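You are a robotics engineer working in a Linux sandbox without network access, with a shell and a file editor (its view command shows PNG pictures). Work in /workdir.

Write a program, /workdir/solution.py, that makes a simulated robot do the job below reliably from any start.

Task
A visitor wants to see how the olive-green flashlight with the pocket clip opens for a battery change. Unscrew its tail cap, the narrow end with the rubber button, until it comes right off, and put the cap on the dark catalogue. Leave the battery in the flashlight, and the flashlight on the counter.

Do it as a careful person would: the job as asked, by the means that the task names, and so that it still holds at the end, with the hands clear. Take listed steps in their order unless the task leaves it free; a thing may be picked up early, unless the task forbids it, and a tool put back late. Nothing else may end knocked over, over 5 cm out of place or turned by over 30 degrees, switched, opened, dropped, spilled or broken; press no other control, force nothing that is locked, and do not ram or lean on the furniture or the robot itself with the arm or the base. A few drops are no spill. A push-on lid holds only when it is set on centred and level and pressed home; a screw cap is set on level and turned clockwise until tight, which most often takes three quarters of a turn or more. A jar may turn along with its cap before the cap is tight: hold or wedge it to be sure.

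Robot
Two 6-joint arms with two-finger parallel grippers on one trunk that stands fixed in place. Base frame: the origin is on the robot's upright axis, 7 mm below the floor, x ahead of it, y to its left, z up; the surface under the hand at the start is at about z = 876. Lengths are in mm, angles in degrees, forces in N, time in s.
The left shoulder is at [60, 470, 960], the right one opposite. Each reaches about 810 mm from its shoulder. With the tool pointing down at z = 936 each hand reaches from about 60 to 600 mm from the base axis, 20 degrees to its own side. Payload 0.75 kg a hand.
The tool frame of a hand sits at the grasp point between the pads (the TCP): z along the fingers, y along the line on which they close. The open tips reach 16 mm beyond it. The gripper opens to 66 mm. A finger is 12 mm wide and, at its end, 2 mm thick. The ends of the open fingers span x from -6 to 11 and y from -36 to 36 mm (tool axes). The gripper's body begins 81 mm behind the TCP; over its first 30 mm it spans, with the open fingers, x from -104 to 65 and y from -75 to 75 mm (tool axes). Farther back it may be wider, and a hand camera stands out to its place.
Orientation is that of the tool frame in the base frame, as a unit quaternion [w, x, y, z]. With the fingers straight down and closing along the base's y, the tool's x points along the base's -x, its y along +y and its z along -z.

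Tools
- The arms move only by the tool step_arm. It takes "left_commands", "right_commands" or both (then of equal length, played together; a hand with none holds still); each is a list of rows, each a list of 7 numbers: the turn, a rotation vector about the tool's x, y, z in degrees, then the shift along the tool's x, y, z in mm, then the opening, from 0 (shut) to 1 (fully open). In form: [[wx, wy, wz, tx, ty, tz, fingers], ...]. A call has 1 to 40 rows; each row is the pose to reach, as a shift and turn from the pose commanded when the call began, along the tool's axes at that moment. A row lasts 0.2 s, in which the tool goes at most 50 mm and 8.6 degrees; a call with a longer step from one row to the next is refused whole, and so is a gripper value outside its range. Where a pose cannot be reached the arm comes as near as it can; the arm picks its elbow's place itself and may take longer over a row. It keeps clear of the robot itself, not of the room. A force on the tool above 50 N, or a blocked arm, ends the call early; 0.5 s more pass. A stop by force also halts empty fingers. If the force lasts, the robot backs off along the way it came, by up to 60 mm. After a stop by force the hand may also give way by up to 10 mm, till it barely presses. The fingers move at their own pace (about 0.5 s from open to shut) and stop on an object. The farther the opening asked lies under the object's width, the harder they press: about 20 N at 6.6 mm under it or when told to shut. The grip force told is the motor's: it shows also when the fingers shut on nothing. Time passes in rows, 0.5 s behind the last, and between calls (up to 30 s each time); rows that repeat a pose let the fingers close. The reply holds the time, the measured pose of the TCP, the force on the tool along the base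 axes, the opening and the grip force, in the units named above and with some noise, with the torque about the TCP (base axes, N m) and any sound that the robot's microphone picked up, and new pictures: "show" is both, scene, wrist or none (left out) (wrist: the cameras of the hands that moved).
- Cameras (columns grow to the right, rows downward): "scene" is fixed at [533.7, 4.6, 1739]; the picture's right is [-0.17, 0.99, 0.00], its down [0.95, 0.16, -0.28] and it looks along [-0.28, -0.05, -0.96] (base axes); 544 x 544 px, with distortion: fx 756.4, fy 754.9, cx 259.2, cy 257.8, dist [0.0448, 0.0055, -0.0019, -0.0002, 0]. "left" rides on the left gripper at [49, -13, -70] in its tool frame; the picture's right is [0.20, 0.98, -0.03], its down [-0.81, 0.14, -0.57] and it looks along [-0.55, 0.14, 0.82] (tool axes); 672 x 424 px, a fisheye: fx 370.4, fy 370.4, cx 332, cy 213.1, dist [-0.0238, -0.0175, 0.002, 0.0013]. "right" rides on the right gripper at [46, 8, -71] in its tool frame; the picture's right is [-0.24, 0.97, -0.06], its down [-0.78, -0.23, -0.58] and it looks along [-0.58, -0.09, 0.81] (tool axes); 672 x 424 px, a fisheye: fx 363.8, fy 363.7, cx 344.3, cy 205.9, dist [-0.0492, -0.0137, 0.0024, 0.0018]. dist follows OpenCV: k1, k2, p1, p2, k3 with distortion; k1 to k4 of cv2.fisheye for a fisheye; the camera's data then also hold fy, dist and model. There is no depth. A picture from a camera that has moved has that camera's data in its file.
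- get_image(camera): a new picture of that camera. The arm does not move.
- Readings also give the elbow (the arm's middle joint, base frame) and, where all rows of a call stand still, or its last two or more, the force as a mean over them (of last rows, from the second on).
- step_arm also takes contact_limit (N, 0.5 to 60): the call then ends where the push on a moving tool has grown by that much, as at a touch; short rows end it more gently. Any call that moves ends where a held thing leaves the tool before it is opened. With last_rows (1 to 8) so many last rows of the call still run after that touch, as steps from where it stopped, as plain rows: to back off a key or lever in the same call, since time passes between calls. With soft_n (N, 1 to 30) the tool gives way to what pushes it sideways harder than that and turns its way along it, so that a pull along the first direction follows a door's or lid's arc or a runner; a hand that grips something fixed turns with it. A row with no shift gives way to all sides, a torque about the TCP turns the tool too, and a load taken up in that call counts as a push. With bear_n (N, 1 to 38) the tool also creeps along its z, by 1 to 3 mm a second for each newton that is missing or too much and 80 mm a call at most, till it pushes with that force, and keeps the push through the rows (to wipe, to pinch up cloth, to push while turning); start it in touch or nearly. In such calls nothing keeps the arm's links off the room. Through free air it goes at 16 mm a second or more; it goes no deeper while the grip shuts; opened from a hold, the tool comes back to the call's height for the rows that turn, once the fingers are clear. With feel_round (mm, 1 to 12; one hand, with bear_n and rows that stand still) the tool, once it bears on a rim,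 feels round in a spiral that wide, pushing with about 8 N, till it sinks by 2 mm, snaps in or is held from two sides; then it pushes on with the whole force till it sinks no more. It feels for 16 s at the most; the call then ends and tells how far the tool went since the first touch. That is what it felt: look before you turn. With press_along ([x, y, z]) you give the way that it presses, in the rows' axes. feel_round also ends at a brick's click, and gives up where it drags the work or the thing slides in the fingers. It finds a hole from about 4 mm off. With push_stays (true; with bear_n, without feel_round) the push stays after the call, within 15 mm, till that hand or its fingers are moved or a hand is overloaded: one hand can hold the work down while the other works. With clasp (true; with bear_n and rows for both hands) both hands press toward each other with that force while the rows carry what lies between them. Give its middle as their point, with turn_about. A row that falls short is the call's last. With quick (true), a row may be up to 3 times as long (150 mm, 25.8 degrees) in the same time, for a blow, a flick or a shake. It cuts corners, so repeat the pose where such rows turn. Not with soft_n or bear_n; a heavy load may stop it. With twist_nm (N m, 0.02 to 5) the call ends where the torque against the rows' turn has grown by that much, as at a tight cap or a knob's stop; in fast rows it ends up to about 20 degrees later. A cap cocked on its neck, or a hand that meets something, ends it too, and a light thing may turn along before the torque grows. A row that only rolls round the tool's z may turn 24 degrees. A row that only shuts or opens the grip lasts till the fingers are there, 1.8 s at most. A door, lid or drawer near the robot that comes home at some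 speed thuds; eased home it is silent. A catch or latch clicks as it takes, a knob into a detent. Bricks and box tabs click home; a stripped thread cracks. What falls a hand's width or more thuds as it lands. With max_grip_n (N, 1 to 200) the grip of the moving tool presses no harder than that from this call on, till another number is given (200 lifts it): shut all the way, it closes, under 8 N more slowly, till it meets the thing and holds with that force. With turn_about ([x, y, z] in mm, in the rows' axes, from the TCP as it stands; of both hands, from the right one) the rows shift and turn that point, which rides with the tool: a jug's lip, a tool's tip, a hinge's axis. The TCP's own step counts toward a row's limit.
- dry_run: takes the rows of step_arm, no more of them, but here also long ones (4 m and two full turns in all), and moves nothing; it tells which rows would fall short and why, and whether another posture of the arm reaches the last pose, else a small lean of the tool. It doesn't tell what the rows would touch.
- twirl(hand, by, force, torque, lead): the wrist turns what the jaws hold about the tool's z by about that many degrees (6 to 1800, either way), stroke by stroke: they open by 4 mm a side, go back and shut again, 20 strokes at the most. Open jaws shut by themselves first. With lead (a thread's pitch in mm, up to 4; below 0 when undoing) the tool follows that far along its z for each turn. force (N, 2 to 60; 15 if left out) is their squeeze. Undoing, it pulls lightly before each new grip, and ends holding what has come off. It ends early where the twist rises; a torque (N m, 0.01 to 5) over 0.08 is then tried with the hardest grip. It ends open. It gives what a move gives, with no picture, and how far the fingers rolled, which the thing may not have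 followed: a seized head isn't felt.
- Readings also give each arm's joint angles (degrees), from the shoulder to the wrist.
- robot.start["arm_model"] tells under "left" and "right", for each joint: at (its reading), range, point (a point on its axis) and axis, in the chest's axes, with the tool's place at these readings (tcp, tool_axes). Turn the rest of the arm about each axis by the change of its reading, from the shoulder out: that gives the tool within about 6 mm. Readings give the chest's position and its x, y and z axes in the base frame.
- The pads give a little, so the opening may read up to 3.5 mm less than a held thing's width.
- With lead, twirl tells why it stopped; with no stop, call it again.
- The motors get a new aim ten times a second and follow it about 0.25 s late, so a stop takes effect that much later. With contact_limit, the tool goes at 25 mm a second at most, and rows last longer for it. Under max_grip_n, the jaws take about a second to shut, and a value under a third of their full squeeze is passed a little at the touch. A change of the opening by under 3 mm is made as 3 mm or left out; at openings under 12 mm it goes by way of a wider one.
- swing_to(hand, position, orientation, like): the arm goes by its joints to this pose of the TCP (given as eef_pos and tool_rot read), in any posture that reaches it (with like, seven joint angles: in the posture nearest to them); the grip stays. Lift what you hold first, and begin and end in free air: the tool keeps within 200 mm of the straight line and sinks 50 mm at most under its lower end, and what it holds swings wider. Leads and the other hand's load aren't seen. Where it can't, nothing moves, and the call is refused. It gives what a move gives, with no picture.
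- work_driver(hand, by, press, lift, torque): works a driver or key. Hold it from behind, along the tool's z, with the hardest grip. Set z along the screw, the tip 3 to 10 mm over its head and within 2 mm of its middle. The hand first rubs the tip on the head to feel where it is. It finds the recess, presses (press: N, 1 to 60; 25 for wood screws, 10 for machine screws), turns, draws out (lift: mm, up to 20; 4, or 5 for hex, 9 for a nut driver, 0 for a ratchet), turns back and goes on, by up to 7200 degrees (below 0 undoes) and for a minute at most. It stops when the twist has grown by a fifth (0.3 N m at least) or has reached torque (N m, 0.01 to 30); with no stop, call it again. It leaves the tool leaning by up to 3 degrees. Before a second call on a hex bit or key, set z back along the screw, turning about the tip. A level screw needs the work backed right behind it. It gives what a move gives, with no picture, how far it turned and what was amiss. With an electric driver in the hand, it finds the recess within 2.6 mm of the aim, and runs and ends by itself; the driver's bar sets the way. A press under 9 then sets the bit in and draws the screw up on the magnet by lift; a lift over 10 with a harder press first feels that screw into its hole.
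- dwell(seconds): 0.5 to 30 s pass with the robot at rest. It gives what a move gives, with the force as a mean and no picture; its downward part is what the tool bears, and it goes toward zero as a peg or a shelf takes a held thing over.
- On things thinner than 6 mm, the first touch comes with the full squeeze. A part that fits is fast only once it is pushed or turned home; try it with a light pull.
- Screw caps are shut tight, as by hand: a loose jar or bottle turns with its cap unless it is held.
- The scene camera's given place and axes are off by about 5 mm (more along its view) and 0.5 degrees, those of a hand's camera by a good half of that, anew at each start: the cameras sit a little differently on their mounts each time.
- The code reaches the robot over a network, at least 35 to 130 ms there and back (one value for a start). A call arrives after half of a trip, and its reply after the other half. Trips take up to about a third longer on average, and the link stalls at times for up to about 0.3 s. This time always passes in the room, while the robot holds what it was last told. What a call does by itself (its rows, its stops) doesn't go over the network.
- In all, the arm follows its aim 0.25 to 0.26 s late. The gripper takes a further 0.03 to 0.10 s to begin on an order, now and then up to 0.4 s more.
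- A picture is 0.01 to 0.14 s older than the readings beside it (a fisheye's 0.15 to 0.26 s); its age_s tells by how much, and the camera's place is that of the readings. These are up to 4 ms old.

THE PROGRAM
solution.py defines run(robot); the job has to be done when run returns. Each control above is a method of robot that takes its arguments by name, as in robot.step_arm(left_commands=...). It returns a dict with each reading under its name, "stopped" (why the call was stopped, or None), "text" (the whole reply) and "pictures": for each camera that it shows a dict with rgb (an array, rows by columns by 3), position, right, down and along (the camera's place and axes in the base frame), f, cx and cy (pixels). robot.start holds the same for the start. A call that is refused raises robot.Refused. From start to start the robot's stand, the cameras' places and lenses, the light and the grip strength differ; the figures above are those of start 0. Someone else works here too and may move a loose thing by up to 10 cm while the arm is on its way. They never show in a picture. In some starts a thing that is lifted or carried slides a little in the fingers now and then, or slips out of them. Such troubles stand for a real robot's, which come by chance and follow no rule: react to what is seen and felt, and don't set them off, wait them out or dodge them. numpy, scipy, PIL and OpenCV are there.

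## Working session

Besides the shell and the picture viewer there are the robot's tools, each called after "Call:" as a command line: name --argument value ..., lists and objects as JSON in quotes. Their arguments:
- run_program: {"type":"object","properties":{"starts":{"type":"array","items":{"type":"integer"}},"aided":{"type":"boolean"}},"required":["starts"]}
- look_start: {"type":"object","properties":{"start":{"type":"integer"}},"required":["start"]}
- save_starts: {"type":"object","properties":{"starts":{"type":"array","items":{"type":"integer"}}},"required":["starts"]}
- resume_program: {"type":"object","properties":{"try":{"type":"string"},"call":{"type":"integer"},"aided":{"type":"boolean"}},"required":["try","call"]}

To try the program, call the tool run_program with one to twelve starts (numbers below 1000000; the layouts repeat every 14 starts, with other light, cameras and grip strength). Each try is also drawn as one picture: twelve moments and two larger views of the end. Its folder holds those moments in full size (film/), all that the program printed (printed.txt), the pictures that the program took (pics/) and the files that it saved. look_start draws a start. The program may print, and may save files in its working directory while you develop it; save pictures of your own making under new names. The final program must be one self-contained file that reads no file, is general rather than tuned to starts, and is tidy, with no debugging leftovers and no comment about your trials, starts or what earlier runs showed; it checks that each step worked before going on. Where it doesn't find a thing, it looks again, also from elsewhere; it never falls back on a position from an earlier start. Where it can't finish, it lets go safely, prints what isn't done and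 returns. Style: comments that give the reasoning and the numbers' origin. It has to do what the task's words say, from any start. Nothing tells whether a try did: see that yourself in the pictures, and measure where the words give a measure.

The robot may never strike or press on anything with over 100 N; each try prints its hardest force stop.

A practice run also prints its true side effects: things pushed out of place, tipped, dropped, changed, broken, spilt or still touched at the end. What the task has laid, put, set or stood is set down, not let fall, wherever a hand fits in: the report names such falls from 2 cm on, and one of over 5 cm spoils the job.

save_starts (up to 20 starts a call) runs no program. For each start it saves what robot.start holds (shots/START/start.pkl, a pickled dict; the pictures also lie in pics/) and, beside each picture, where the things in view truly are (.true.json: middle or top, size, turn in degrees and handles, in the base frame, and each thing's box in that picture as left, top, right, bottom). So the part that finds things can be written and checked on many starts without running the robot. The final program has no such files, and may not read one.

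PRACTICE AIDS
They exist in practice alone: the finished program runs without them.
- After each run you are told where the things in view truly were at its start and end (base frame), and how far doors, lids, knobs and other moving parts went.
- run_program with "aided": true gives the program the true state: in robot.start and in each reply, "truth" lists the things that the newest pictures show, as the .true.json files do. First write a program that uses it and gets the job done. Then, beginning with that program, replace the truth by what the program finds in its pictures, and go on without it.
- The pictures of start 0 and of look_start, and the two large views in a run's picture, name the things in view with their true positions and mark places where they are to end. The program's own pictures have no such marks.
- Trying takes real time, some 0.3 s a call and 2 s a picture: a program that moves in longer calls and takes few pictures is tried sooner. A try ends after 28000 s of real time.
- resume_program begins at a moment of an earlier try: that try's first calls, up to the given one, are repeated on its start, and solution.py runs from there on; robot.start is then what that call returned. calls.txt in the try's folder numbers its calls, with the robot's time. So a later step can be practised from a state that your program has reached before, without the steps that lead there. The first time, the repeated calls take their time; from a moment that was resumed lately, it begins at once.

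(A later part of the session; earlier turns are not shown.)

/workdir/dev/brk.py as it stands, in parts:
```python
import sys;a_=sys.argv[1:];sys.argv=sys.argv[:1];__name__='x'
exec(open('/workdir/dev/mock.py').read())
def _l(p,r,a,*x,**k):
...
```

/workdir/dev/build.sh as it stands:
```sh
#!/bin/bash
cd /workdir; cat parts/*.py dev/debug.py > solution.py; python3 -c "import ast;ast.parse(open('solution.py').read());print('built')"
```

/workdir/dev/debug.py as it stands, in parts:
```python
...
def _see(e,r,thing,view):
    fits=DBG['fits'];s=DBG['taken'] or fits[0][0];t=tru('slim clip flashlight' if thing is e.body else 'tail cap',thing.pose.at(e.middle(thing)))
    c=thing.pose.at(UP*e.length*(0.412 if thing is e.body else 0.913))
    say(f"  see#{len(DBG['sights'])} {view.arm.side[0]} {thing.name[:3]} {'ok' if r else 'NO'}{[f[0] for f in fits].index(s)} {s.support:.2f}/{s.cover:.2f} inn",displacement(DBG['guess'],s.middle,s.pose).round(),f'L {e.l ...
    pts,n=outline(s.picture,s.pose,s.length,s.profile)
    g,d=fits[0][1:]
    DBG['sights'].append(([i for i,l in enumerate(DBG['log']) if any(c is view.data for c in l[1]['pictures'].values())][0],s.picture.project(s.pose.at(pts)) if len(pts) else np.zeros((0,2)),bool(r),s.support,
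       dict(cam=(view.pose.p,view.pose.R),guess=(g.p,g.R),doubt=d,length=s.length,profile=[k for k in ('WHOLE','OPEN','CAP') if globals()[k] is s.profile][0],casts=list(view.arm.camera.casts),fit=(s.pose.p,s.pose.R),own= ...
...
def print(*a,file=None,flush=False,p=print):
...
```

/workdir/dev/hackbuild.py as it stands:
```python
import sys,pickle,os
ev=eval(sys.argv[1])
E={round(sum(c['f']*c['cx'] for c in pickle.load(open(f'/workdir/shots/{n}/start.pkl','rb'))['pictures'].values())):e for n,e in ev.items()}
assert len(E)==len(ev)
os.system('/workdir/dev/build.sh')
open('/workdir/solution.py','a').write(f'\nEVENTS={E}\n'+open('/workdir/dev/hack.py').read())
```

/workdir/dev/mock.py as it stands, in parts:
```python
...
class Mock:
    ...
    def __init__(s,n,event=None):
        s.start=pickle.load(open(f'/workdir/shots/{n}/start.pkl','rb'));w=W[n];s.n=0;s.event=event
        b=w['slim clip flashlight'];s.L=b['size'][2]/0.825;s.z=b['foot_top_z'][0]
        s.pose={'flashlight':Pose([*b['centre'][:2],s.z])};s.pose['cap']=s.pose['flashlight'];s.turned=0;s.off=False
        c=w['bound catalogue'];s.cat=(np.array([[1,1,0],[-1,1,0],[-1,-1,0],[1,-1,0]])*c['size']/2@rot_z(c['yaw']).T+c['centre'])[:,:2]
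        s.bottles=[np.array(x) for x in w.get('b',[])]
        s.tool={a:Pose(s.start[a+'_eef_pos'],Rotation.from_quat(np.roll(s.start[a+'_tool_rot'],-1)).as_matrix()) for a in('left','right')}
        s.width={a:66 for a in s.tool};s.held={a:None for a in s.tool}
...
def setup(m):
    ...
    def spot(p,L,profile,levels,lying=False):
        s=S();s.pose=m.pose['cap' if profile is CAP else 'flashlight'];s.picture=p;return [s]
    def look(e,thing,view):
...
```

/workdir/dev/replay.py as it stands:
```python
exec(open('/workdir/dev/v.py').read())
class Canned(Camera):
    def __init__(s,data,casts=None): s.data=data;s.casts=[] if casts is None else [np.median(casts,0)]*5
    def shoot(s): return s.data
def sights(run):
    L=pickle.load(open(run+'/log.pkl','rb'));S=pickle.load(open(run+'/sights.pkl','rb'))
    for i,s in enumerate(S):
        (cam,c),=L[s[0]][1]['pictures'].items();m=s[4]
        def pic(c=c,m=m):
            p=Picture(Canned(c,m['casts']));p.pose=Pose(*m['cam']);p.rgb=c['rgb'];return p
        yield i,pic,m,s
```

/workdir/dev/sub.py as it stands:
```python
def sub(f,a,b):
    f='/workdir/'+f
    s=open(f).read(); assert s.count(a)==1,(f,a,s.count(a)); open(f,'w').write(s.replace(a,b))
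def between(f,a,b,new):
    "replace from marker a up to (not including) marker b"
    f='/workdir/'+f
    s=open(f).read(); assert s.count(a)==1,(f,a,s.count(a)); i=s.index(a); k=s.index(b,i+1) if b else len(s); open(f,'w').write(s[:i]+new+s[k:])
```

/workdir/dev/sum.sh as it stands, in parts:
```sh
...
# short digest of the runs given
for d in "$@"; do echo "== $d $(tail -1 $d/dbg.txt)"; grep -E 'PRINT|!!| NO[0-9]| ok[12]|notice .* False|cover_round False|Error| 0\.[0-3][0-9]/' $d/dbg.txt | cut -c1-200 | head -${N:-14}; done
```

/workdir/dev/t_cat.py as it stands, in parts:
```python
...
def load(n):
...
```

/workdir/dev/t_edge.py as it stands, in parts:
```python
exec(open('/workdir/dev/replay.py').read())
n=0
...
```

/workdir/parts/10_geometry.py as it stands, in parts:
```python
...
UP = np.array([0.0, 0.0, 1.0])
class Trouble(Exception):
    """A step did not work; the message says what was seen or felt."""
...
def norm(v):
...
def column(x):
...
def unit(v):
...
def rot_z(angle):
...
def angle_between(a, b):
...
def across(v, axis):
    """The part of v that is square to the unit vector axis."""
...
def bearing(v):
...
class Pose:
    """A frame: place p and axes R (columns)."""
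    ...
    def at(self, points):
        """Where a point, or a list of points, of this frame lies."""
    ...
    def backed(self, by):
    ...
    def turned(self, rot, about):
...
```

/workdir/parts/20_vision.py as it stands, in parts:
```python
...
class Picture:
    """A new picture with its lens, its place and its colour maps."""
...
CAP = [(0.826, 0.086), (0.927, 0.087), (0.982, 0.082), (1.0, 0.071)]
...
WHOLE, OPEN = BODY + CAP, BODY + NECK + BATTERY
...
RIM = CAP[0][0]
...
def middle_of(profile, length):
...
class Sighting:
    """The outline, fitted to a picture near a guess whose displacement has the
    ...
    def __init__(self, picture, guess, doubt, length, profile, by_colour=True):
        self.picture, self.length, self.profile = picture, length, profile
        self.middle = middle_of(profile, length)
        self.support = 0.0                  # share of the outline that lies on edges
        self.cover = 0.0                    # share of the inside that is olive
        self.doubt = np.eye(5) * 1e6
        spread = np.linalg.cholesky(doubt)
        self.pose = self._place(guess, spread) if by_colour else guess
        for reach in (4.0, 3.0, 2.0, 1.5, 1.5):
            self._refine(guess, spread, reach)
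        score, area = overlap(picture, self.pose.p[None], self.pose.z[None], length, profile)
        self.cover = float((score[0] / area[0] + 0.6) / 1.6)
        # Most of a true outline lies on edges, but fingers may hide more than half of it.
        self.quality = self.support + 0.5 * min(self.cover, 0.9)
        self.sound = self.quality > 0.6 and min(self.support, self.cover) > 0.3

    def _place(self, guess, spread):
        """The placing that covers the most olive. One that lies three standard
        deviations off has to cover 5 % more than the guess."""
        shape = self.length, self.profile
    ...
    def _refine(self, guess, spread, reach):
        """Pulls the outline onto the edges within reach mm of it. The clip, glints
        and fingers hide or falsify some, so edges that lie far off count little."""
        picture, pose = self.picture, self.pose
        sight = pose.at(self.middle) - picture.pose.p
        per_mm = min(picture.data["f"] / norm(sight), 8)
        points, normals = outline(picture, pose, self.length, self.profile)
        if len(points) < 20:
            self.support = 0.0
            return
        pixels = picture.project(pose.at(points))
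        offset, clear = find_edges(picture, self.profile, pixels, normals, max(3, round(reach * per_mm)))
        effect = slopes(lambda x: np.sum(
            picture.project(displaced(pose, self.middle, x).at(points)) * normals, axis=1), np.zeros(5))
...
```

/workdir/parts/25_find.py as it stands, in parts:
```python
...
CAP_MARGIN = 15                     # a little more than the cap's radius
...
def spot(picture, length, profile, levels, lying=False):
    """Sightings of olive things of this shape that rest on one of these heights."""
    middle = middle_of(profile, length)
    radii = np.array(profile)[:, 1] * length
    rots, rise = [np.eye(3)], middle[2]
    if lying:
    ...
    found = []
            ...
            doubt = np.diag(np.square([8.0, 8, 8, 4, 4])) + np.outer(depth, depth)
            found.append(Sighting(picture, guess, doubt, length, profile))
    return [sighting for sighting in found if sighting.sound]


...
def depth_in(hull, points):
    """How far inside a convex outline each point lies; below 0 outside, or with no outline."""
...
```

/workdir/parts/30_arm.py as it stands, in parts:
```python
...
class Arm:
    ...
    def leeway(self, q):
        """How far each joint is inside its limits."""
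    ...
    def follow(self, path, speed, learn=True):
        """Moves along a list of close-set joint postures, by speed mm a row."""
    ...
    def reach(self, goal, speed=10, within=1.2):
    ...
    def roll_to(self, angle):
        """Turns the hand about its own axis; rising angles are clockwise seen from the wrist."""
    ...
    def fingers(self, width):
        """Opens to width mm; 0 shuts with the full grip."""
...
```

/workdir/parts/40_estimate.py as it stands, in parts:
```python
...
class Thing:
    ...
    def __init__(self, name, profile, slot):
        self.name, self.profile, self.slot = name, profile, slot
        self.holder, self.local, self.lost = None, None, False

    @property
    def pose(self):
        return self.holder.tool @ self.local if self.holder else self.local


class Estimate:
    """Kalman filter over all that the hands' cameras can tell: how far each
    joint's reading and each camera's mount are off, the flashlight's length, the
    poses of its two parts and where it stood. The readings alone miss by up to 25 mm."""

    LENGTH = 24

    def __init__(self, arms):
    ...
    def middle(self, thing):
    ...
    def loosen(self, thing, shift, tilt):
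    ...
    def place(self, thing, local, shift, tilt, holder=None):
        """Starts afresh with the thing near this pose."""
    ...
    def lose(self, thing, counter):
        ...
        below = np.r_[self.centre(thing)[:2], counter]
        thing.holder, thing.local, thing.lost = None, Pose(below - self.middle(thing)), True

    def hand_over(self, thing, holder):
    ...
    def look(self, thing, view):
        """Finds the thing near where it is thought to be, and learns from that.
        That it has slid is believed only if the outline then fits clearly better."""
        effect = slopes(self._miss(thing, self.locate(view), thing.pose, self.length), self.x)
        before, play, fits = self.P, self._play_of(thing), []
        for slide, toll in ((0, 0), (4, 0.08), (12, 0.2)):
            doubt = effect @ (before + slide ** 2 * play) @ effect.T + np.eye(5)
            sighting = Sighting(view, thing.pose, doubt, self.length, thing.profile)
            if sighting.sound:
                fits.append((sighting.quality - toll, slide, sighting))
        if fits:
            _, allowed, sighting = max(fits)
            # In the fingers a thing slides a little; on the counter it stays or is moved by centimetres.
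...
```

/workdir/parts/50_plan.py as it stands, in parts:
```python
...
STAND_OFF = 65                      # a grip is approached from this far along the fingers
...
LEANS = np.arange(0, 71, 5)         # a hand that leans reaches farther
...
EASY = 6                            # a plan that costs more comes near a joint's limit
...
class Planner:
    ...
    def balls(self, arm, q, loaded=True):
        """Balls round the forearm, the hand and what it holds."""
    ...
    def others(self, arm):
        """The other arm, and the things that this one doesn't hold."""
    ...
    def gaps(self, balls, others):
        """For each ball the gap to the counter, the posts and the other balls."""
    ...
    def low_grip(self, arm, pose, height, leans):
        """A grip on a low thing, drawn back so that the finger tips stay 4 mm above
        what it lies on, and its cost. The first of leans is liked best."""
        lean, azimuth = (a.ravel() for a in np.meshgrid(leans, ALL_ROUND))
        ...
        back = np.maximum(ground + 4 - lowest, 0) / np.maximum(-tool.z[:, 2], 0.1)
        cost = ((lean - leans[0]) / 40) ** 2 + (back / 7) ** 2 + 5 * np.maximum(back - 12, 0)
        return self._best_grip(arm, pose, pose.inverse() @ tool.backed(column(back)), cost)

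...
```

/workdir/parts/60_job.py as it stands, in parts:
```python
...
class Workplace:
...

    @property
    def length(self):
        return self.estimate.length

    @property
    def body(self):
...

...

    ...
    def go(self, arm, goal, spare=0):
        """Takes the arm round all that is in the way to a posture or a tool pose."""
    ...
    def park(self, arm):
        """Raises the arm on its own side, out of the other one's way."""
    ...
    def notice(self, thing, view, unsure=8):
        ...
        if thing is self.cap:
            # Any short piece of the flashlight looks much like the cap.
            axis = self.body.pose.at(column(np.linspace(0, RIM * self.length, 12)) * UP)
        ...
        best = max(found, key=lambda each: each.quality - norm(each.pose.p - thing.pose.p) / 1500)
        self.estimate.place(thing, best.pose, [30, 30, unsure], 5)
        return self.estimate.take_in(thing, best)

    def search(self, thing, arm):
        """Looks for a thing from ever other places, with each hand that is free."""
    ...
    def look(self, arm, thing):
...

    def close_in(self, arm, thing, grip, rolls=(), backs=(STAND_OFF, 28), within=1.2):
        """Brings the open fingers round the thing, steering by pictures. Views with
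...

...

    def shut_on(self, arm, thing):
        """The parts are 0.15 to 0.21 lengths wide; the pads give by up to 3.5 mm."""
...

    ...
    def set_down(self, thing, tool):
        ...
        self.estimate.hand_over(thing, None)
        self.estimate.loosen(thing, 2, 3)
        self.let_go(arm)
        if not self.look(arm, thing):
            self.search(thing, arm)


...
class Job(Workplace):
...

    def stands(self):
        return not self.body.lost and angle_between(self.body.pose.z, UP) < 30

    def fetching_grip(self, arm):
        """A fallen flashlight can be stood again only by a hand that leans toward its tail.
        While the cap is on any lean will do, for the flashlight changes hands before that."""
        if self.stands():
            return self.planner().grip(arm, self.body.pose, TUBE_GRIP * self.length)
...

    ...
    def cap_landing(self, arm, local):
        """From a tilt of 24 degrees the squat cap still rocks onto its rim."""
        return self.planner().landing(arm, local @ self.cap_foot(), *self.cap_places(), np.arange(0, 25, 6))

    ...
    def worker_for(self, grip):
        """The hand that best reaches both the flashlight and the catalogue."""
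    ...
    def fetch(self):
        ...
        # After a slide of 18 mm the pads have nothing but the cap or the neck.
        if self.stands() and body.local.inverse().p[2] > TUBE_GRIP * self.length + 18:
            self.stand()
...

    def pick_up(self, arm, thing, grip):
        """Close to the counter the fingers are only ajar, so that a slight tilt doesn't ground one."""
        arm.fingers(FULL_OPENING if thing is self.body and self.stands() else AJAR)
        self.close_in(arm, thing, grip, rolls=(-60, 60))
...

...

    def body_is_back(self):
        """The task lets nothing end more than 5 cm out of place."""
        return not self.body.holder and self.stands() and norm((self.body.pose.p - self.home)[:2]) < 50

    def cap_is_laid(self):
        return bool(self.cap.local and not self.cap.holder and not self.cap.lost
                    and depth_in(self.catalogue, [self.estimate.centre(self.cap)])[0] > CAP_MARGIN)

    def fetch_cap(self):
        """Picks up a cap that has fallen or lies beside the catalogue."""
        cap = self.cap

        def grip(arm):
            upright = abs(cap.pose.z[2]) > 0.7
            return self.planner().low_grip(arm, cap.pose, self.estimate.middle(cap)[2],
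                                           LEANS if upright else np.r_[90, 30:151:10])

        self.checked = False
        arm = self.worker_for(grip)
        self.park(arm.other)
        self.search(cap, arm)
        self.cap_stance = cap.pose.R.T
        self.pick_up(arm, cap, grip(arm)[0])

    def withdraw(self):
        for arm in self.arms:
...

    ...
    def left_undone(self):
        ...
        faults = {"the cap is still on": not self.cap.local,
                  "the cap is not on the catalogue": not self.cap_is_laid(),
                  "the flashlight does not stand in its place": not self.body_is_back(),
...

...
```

```bash
cd /workdir && cat > /tmp/ed.py <<'EOF'
exec(open('/workdir/dev/sub.py').read())
V,E,J='parts/20_vision.py','parts/40_estimate.py','parts/60_job.py'
sub(E,'''        That it has slid is believed only if the outline then fits clearly better."""
''','''        That it has slid is believed only if the outline then fits clearly better.
        A sheen can hide the paint, so one fit goes by the edges alone."""
''')
sub(E,'''        for slide, toll in ((0, 0), (4, 0.08), (12, 0.2)):
''','''        for slide, by_colour, toll in ((0, True, 0), (0, False, 0.06), (4, True, 0.08), (12, True, 0.2)):
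''')
sub(E,'''self.length, thing.profile)
            if sighting.sound:
''','''self.length, thing.profile, by_colour)
            if sighting.sound(toll):
''')
sub(E,'max(fits)','max(fits, key=lambda fit: fit[0])')
sub(V,'''        # Most of a true outline lies on edges, but fingers may hide more than half of it.
        self.quality = self.support + 0.5 * min(self.cover, 0.9)
        self.sound = self.quality > 0.6 and min(self.support, self.cover) > 0.3
''','''        self.quality = self.support + 0.5 * min(self.cover, 0.9)

    def sound(self, toll=0):
        """Most of a true outline lies on edges, but fingers may hide more than half of it."""
        return self.quality - toll > 0.6 and min(self.support, self.cover) > 0.3
''')
sub('parts/25_find.py','if sighting.sound]','if sighting.sound()]')
between(J,'    def close_in(self','    def shut_on(self','''    def look_rolled(self, arm, thing, rolls):
        """Looks with the hand rolled by each of these angles that it has room for."""
        here, planner, seen = arm.joints, self.planner(), False
        for roll in rolls:
            swept = np.linspace(here, here + [0, 0, 0, 0, 0, arm.sign * roll], 8)
            if arm.leeway(swept).min() > 0 and planner.gaps(planner.balls(arm, swept), planner.others(arm)).min() > 10:
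                arm.follow(swept[-1:], 40, learn=False)
                seen |= self.look(arm, thing)
        arm.roll_to(arm.sign * here[5])
        return seen

    def close_in(self, arm, thing, grip, rolls=(), backs=(STAND_OFF, 28), within=1.2):
        """Brings the open fingers round the thing, steering by pictures from so many mm
        back. Views with the hand rolled tell how the camera sits against the fingers."""
        def steer(back, within):
            nonlocal seen
            if thing.holder:
                seen = self.look(arm, thing) or seen or self.look_rolled(arm, thing, (-70, 70))
            else:
                # Someone may move a loose thing at any time, so only the newest view counts.
                seen = self.look(arm, thing)
            if not seen:
                raise Trouble(f"the {thing.name} is not where it was")
            arm.reach((thing.pose @ grip).backed(back), within=within)

        seen = False
        self.go(arm, (thing.pose @ grip).backed(backs[0]))
        if not thing.holder:
            steer(backs[0], 5)
        if rolls:
            seen = self.look_rolled(arm, thing, rolls)
        for back in backs[1:]:
            steer(back, 3)
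        steer(0, within)

''')
EOF
python3 /tmp/ed.py; sed -i 's/ ok\[12\]| NO/ ok[123]| NO/; s/| ok\[12\]|/| ok[123]|/' dev/sum.sh; sed -n '/DROP/,$p' runs/030_start16/dbg.txt | grep -vE 'creep|landing' | cut -c1-150 | head -64; python3 dev/sights.py runs/030_start16 7 8 9 10 11 12 13 14
```

```text
[48 79s] ** DROP [168 818.9 1129.3] [0 0.1 -1]
[50 83s] PRINT Mishap: the left hand has lost what it held.
[50 83s] RECOVER
[51 84s]   fingers l 0 -> 0.0 F [4 15.5 9.8]
[52 85s]   fingers r 66 -> 65.9 F [-1 0.9 5.8]
[54 88s]   fingers l 44 -> 43.5 F [0 0.9 -2.7]
[56 92s]   fingers l 66 -> 65.7 F [-5.7 -16.5 -18.4]
[56 92s] FETCH
[56 92s] SEARCH
[57 94s]  go l [226 771 1100] q [-49 3 82 -23 106 26]
[58 94s]   notice flashlight False [167 820 960] [0 0 1]
[59 99s]  go l [327 623 1403] q [-29 -16 50 0 90 0]
[60 104s]  go r [149 283 1110] q [82 49 33 9 20 42]
[61 104s]   notice flashlight False [167 820 960] [0 0 1]
[62 112s]  go r [356 -362 1391] q [20 -15 51 0 90 -1]
[63 115s]  go l [168 667 1214] q [-47 -24 85 -17 111 15]
[64 115s]   notice flashlight True [140 925 963] [0.1 -1 0.2]
[65 117s]   fingers l 44 -> 43.5 F [6.9 7.5 11.2]
[66 124s]  go l [142 871 1034] q [-76 -6 106 -5 55 -154]
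[67 124s]   see#8 l fla ok0 0.39/0.80 inn [7 -12 15 3 0] L 147.7 tilt 80 err [3 38 -9] 92
[69 127s]   settle l [-3 0.4 1] q [-76 -8 106 -5 56 -155]
[71 129s]   see#9 l fla ok1 0.34/0.67 inn [2 2 0 7 1] L 147.7 tilt 81 err [7 41 -9] 92
[73 132s]   see#10 l fla ok0 0.45/0.79 inn [-1 -2 1 -1 -1] L 147.5 tilt 81 err [5 39 -8] 92
[74 135s]   settle l [-0.7 -0.6 0] q [-79 -5 109 1 49 -166]
[75 135s]   see#11 l fla ok0 0.47/0.79 inn [-1 0 -1 -1 -1] L 147.5 tilt 81 err [4 38 -8] 92
[76 137s]   settle l [0.2 0.4 0.3] q [-79 -1 110 2 45 -167]
[77 138s]   fingers l 0 -> 21.8 F [0.3 5 8.9]
[79 140s]   see#12 l fla ok0 0.54/0.79 inn [-1 2 0 0 -3] L 147.7 tilt 79 err [5 38 -10] 92
[79 140s]   trace left 0 [295 732] 0.82
[79 140s] PASS_ON
[79 140s]  meeting [264 109 1078] tilt 32 lean 86
[81 152s]  go l [242 165 1164] q [27 -16 114 75 79 -125]
[82 152s]   see#13 l fla ok0 0.49/0.75 inn [-2 -1 2 1 1] L 147.6 tilt 33 err [22 -11 -33] 151
[83 156s]  go r [297 44 1162] q [51 28 45 47 82 -64]
[85 159s]   see#14 r fla ok1 0.34/0.69 inn [-25 -4 -5 1 10] L 147.3 tilt 32 err [22 -11 -36] 151
[87 165s]   see#15 r fla ok0 0.42/0.81 inn [5 -2 0 -2 0] L 147.4 tilt 31 err [23 -11 -38] 151
[89 168s]   see#16 r fla ok0 0.35/0.68 inn [1 -1 1 -1 1] L 147.3 tilt 31 err [22 -11 -38] 151
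[91 172s]   settle r [-0.9 0.1 -2.4] q [54 29 52 49 74 -69]
[92 172s]   see#17 r fla ok0 0.33/0.58 inn [1 1 2 0 0] L 146.8 tilt 31 err [24 -9 -39] 151
[93 174s]   settle r [0.3 1 -0.2] q [57 33 48 48 71 -67]
[94 174s]   see#18 r fla NO0 0.29/0.51 inn [2 0 1 -1 0] L 146.8 tilt 31 err [24 -9 -39] 151
[95 176s]   settle r [-1 -0.5 -0.3] q [59 36 46 48 69 -66]
[96 178s]   fingers r 0 -> 21.0 F [-12.7 -21.9 -3.4]
[98 180s]   fingers l 44 -> 43.7 F [-0.2 1.3 -2.7]
[100 184s]   fingers l 66 -> 65.7 F [-10.4 0.4 -7.2]
[101 184s]   see#19 l fla ok0 0.49/0.80 inn [0 -1 1 1 0] L 146.9 tilt 32 err [25 -9 -37] 150
[101 184s] UNSCREW
[102 188s]  go l [206 206 1254] q [63 -22 79 -2 91 -145]
[104 196s]   see#20 l fla NO0 0.14/0.39 inn [-8 -3 -6 1 2] L 146.9 tilt 32 err [25 -9 -37] 150
[106 200s]   see#21 l fla NO0 0.27/0.35 inn [-6 -1 -3 1 2] L 146.9 tilt 32 err [25 -9 -37] 150
[108 205s]   see#22 l fla ok1 0.42/0.61 inn [-1 -3 0 -6 1] L 146.8 tilt 26 err [25 -9 -38] 150
[109 207s]   settle l [0.5 2.2 -0.2] q [61 -16 78 -2 91 -146]
[110 207s]   see#23 l fla ok1 0.37/0.76 inn [0 -3 -6 -3 0] L 146.7 tilt 24 err [25 -10 -40] 150
[113 212s]   settle l [0 -1.2 -0.3] q [61 -13 80 -1 89 -146]
[114 213s]   fingers l 0 -> 28.1 F [1.4 -5.8 0.6]
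[115 215s] !! step_arm stopped in row 5 (left hand): the held thing left the tool; the commanded pose is now the measured one ["left joints allow a tu
[116 216s] PRINT Mishap: the left arm stopped (stopped in row 5 (left hand): the held thing left the tool; the commanded pose is now the measured one)
[116 216s] RECOVER
[117 217s]   fingers l 0 -> 0.0 F [0.3 0 4.8]
[118 218s]   fingers r 0 -> 21.0 F [5.1 8.5 3.8]
[120 221s]   fingers l 44 -> 44.4 F [0.1 -1.3 2.8]
[122 224s]   fingers l 66 -> 65.9 F [-3.7 9.2 -15]
[122 224s] UNSCREW
[122 224s] PRINT Mishap: no clear way for the left arm.
```

View /workdir/dev/m0.png

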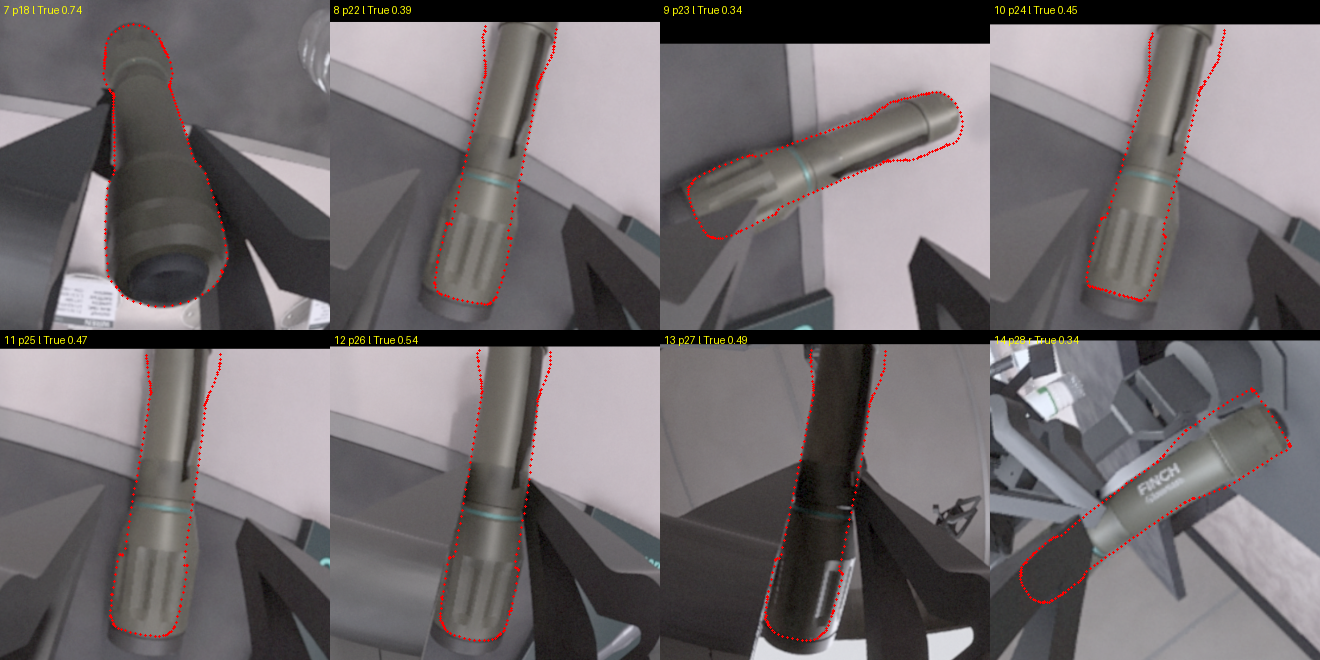

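```bash
cd /workdir && grep -c look_rolled parts/60_job.py && cat > /tmp/ed.py <<'EOF'
exec(open('/workdir/dev/sub.py').read())
F='parts/25_find.py'
sub(F,'''            found.append(Sighting(picture, guess, doubt, length, profile))
''','''            # Only the edges tell which way round a thing lies.
            for spin in rot_z([0, 180] if lying else [0]):
                found.append(Sighting(picture, guess.turned(spin, guess.at(middle)), doubt, length, profile))
''')
EOF
python3 /tmp/ed.py; cat > dev/t_flip.py <<'EOF'
exec(open('/workdir/dev/replay.py').read())
for run in sys.argv[1:]:
    L=pickle.load(open(run+'/log.pkl','rb'));S=pickle.load(open(run+'/sights.pkl','rb'));Lf=S[7][4]['length']
    casts={}
    for s in S: casts[list(L[s[0]][1]['pictures'])[0]]=s[4]['casts']
    z0=[t for l in L for t in l[1]['truth'] if t['name']=='slim clip flashlight'][0]['foot_top_z'][0]
    for k,(tag,d,_) in enumerate(L):
        (cam,c),=d['pictures'].items();T={t['name']:t for t in d['truth']}
        if cam not in casts: continue
        prof=[s[4]['profile'] for s in S if s[0]<=k and s[4]['profile']!='CAP'][-1:] or ['WHOLE']
        for name,pr in(('slim clip flashlight',globals()[prof[0]]),('tail cap',CAP)):
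            t=T.get(name)
            if not t or t['tilt']<45 or t['foot_top_z'][0]>z0+14 or (pr is CAP and prof[0]=='WHOLE'): continue
            p=Picture(Canned(c,casts[cam]));far=norm(p.pose.p-t['centre'])
            if far>420: continue
            sw=T.get('finch flashlight tail switch' if pr is not OPEN else 'battery');ax=unit(np.subtract(sw['centre'],t['centre'])) if sw else None
            f=[s for s in spot(p,Lf,pr,z0+4+np.linspace(-12,12,5),True) if norm(s.pose.at(s.middle)-t['centre'])<50]
            print(run[5:],k,name[-3:],round(far),'tilt',t['tilt'],'true',None if ax is None else round(bearing(ax)),[f'{bearing(s.pose.z):.0f}: {s.support:.2f}/{s.cover:.2f}' for s in f],flush=True)
EOF
OMP_NUM_THREADS=1 python3 dev/t_flip.py runs/030_start{16,18,31} runs/028_start{14,16,18,20,35} runs/027_start{18,16}
```

```text
3
030_start16 19 ght 283 tilt 92 true 95 ['-78: 0.33/0.62', '96: 0.74/0.54']
030_start16 21 ght 420 tilt 92 true None ['-84: 0.37/0.47', '94: 0.54/0.44']
030_start16 22 ght 138 tilt 92 true None ['96: 0.82/0.80']
030_start16 23 ght 158 tilt 92 true None ['96: 0.70/0.70', '-83: 0.32/0.72']
030_start16 24 ght 159 tilt 92 true None ['95: 0.84/0.80', '-82: 0.40/0.76']
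030_start16 25 ght 121 tilt 92 true None ['95: 0.41/0.67', '-84: 0.53/0.67', '96: 0.96/0.86']
030_start18 39 cap 234 tilt 91 true 34 ['36: 0.95/0.87', '-143: 0.71/0.79']
028_start16 18 ght 277 tilt 92 true 102 ['104: 0.70/0.60', '-77: 0.37/0.56']
028_start16 19 ght 241 tilt 92 true 102 ['102: 0.70/0.76', '-81: 0.35/0.71']
028_start16 20 ght 238 tilt 92 true 102 ['102: 0.73/0.83', '-77: 0.37/0.78']
028_start16 21 ght 243 tilt 92 true 102 ['102: 0.76/0.87', '-79: 0.40/0.80']
028_start16 22 ght 236 tilt 92 true 102 ['102: 0.72/0.84', '-83: 0.47/0.82']
028_start16 23 ght 235 tilt 92 true 102 ['102: 0.77/0.87', '-80: 0.38/0.82']
028_start16 24 ght 235 tilt 92 true 102 ['101: 0.79/0.85', '-79: 0.44/0.78']
028_start16 25 ght 236 tilt 92 true 102 ['102: 0.78/0.85', '-80: 0.37/0.81']
028_start16 26 ght 234 tilt 92 true 102 ['102: 0.73/0.80', '-82: 0.34/0.74']
028_start35 12 ght 220 tilt 90 true -93 ['91: 0.46/0.76', '-93: 0.82/0.86']
028_start35 13 ght 211 tilt 90 true -93 ['-95: 0.88/0.58']
028_start35 14 ght 275 tilt 90 true -93 ['-93: 0.91/0.93', '85: 0.47/0.82']
028_start35 15 ght 153 tilt 90 true -93 ['89: 0.42/0.70', '-93: 0.85/0.87']
028_start35 16 ght 150 tilt 90 true -93 ['-93: 0.87/0.81', '90: 0.40/0.73']
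028_start35 17 ght 119 tilt 90 true -93 ['-92: 0.96/0.79', '88: 0.48/0.67']
028_start35 18 ght 96 tilt 90 true -92 ['-92: 0.99/0.81', '90: 0.45/0.86']
```

```bash
cd /workdir && cat > /tmp/ed.py <<'EOF'
exec(open('/workdir/dev/sub.py').read())
E,P,J='parts/40_estimate.py','parts/50_plan.py','parts/60_job.py'
sub(E,'''        self.holder, self.local, self.lost = None, None, False
''','''        self.holder, self.local = None, None
        self.fallen = False                 # it slipped out of a hand and hasn't been set down since
        self.lost = False                   # nor been seen since
''')
sub(E,'''        thing.holder, thing.local, thing.lost = None, Pose(below - self.middle(thing)), True
''','''        thing.holder, thing.local = None, Pose(below - self.middle(thing))
        thing.fallen = thing.lost = True
''')
sub('parts/20_vision.py','''    def sound(self''','''    @property
    def centre(self):
        return self.pose.at(self.middle)

    def sound(self''')
sub('parts/20_vision.py','''        sight = pose.at(self.middle) - picture.pose.p
''','''        sight = self.centre - picture.pose.p
''')
between(J,'''            # Any short piece''','''        self.estimate.place(thing, best.pose''','''            # Any short piece of the flashlight looks much like the cap, so the
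            # line of sight has to pass its axis by more than the head's radius.
            axis = self.body.pose.at(column(np.linspace(0, RIM * self.length, 12)) * UP) - view.pose.p
            found = [each for each in found
                     if each.support > 0.5 and norm(across(axis, unit(each.centre - view.pose.p))).min() > 20]
        if not found:
            return False
        # Of two that fit alike, the one nearer to where the thing was is taken.
        best = max(found, key=lambda each: each.quality - norm(each.centre - self.estimate.centre(thing)) / 1500)
''')
sub(J,'''        self.estimate.loosen(thing, 2, 3)
''','''        self.estimate.loosen(thing, 2, 3)
        thing.fallen = False
''')
between(J,'''    def body_is_back(self''','''    def withdraw(self''','''    def body_is_back(self):
        """The task lets nothing end more than 5 cm out of place."""
        return self.body.settled and norm((self.body.pose.p - self.home)[:2]) < 50

    def cap_is_laid(self):
        return self.cap.settled and depth_in(self.catalogue, [self.estimate.centre(self.cap)])[0] > CAP_MARGIN

    def fetch_cap(self):
        """Picks up a cap that has fallen, has tipped over or is not on the catalogue."""
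        cap = self.cap

        def grip(arm):
            return self.planner().low_grip(arm, cap.pose, self.estimate.middle(cap)[2],
                                           LEANS if cap.upright else np.r_[65, 50:151:5])

        self.checked = False
        arm = self.worker_for(grip)
        self.park(arm.other)
        self.search(cap, arm)
        chosen = grip(arm)[0]
        # Only a hand that comes from the button's side can stand the cap on its rim again.
        self.cap_stance = np.eye(3) if angle_between(chosen.z, -UP) < 88 else cap.pose.R.T
        self.pick_up(arm, cap, chosen)

''')
sub(E,'''        return self.holder.tool @ self.local if self.holder else self.local
''','''        return self.holder.tool @ self.local if self.holder else self.local

    @property
    def upright(self):
        return not self.lost and angle_between(self.pose.z, UP) < 30

    @property
    def settled(self):
        return bool(self.local and not self.holder and not self.fallen and self.upright)
''')
sub(J,'''    def stands(self):
        return not self.body.lost and angle_between(self.body.pose.z, UP) < 30

''','')
s=open('/workdir/'+J).read()
s=s.replace('if self.stands() and body.local','if body.upright and body.local').replace('thing is self.body and self.stands()','thing is self.body and thing.upright').replace('self.stands()','self.body.upright')
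open('/workdir/'+J,'w').write(s)
sub(J,'np.arange(0, 25, 6)','np.arange(-24, 25, 6)')
sub(J,'"the cap is not on the catalogue"','"the cap does not stand on the catalogue"')
sub(P,'''what it lies on, and its cost. The first of leans is liked best."""''','''what it lies on, and its cost. The first of leans is liked best, and those
        from 90 degrees on least, since with them the hand can't stand the thing up."""''')
sub(P,'''        cost = ((lean - leans[0]) / 40) ** 2 + (back / 7) ** 2 + 5 * np.maximum(back - 12, 0)
''','''        # Drawn back by more than 12 mm, the tips hardly reach past the thing's axis.
        cost = ((lean - leans[0]) / 40) ** 2 + EASY * (lean >= 90) + (back / 7) ** 2 + 5 * np.maximum(back - 12, 0)
''')
sub('dev/mock.py',"s.picture=p;return [s]","s.picture=p;s.support=.6;s.centre=s.pose.at(middle_of(profile,L));return [s]")
EOF
python3 /tmp/ed.py; dev/build.sh; OMP_NUM_THREADS=1 python3 dev/mock.py 4:lay_cap:0 4:lay_cap:120 4:lay_cap:240 2:lay_cap:90 9:lay_cap:0 5:lay_cap:270 3 | cut -c1-420 | uniq -c
```

```text
built
      1 == 4:lay_cap:0 FETCH PASS_ON [meet [316 111 1111] tilt 35] UNSCREW [land l 1.3 lean 0] LAY_CAP [land l 1.3 lean 0]    ** drop cap [544 543 1006] [100 0 0]
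      1 Mishap: the left hand has lost what it held.
      1 RECOVER TAKE_BACK STAND [land l 0.2 lean 10] CHECK FETCH_CAP [grip l 16.5 lean 95 back 11] [grip l 16.5 lean 95 back 11] LAY_CAP [land l 1.3 lean 6] CHECK FETCH_CAP LAY_CAP [land l 24.5 lean 62] Mishap: the left arm stopped (short of its aim).
      1 RECOVER LAY_CAP <gap 1> [land l 24.2 lean 62] CHECK Done.
      1    calls 169 22s cap depth [54] body [421 761 1000] [0 0 100] yaw 0
      1 == 4:lay_cap:120 FETCH PASS_ON [meet [316 111 1111] tilt 35] UNSCREW [land l 1.3 lean 0] LAY_CAP [land l 1.3 lean 0]    ** drop cap [525 569 1006] [-50 87 0]
      1 Mishap: the left hand has lost what it held.
      1 RECOVER TAKE_BACK STAND [land l 0.2 lean 10] CHECK FETCH_CAP LAY_CAP [land l 23.7 lean 62] CHECK Done.
      1    calls 122 16s cap depth [51] body [421 761 1000] [0 0 100] yaw 0
      1 == 4:lay_cap:240 FETCH PASS_ON [meet [316 111 1111] tilt 35] UNSCREW [land l 1.3 lean 0] LAY_CAP [land l 1.3 lean 0]    ** drop cap [551 543 1006] [-50 -87 0]
      1 Mishap: the left hand has lost what it held.
      1 RECOVER TAKE_BACK STAND [land l 0.2 lean 10] CHECK FETCH_CAP [grip l 11.0 lean 85 back 11] [grip l 11.0 lean 85 back 11] LAY_CAP [land l 22.1 lean 61] CHECK Done.
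      1    calls 122 16s cap depth [50] body [421 761 1000] [0 0 100] yaw 0
      1 == 2:lay_cap:90 FETCH PASS_ON [meet [284 141 1082] tilt 31] UNSCREW [land l 1.4 lean 0] LAY_CAP [land l 1.4 lean 0]    ** drop cap [393 735 976] [0 100 0]
      1 Mishap: the left hand has lost what it held.
      1 RECOVER TAKE_BACK STAND [land l 0.4 lean 0] CHECK FETCH_CAP LAY_CAP [land l 24.0 lean 61] Mishap: the left arm stopped (short of its aim).
      1 RECOVER LAY_CAP <gap 2> [land l 23.8 lean 61] CHECK Done.
      1    calls 136 17s cap depth [43] body [118 836 970] [0 0 100] yaw 0
      1 == 9:lay_cap:0 FETCH PASS_ON [meet [332 -104 1113] tilt 35] UNSCREW [land r 1.4 lean 0] LAY_CAP [land r 1.4 lean 0]    ** drop cap [441 -710 1007] [100 0 0]
      1 Mishap: the right hand has lost what it held.
      1 RECOVER TAKE_BACK STAND [land r 0.2 lean 15] CHECK FETCH_CAP LAY_CAP [land r 12.0 lean 56] CHECK Done.
      1    calls 123 16s cap depth [50] body [542 -502 1001] [0 0 100] yaw 0
      1 == 5:lay_cap:270 FETCH PASS_ON [meet [329 -118 1109] tilt 34] UNSCREW [land r 1.6 lean 0] LAY_CAP [land r 1.6 lean 0]    ** drop cap [38 -825 1000] [0 -100 0]
      1 Mishap: the right hand has lost what it held.
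      1 RECOVER TAKE_BACK STAND [land r 0.8 lean 10] <gap 13> CHECK FETCH_CAP [grip r 11.0 lean 85 back 7] [grip r 11.0 lean 85 back 7] LAY_CAP [land r 25.2 lean 62] CHECK Done.
      1    calls 123 17s cap depth [35] body [147 -842 994] [0 0 100] yaw 0
      1 == 3 FETCH PASS_ON [meet [351 76 1104] tilt 34] UNSCREW [land l 189.1 lean 24] LAY_CAP [land l 41.7 lean 50] [land l 31.4 lean 50] TAKE_BACK STAND [land l 1.8 lean 45] CHECK Done.
      1    calls 120 15s cap depth [68] body [594 117 992] [0 0 100] yaw -11
```

```bash
cd /workdir && python3 dev/hackbuild.py "{18:('drop','lay_cap',-90,1),16:('drop','pass_on',65,1),37:('drop','lay_cap',-100,1),40:('drop','lay_cap',-110,1),34:('drop','pass_on',75,1)}" && grep -n "^EVENTS" solution.py
```

```text
built
1872:EVENTS={458436: ('drop', 'lay_cap', -90, 1), 338497: ('drop', 'pass_on', 65, 1), 353649: ('drop', 'lay_cap', -100, 1), 447458: ('drop', 'lay_cap', -110, 1), 379913: ('drop', 'pass_on', 75, 1)}
```

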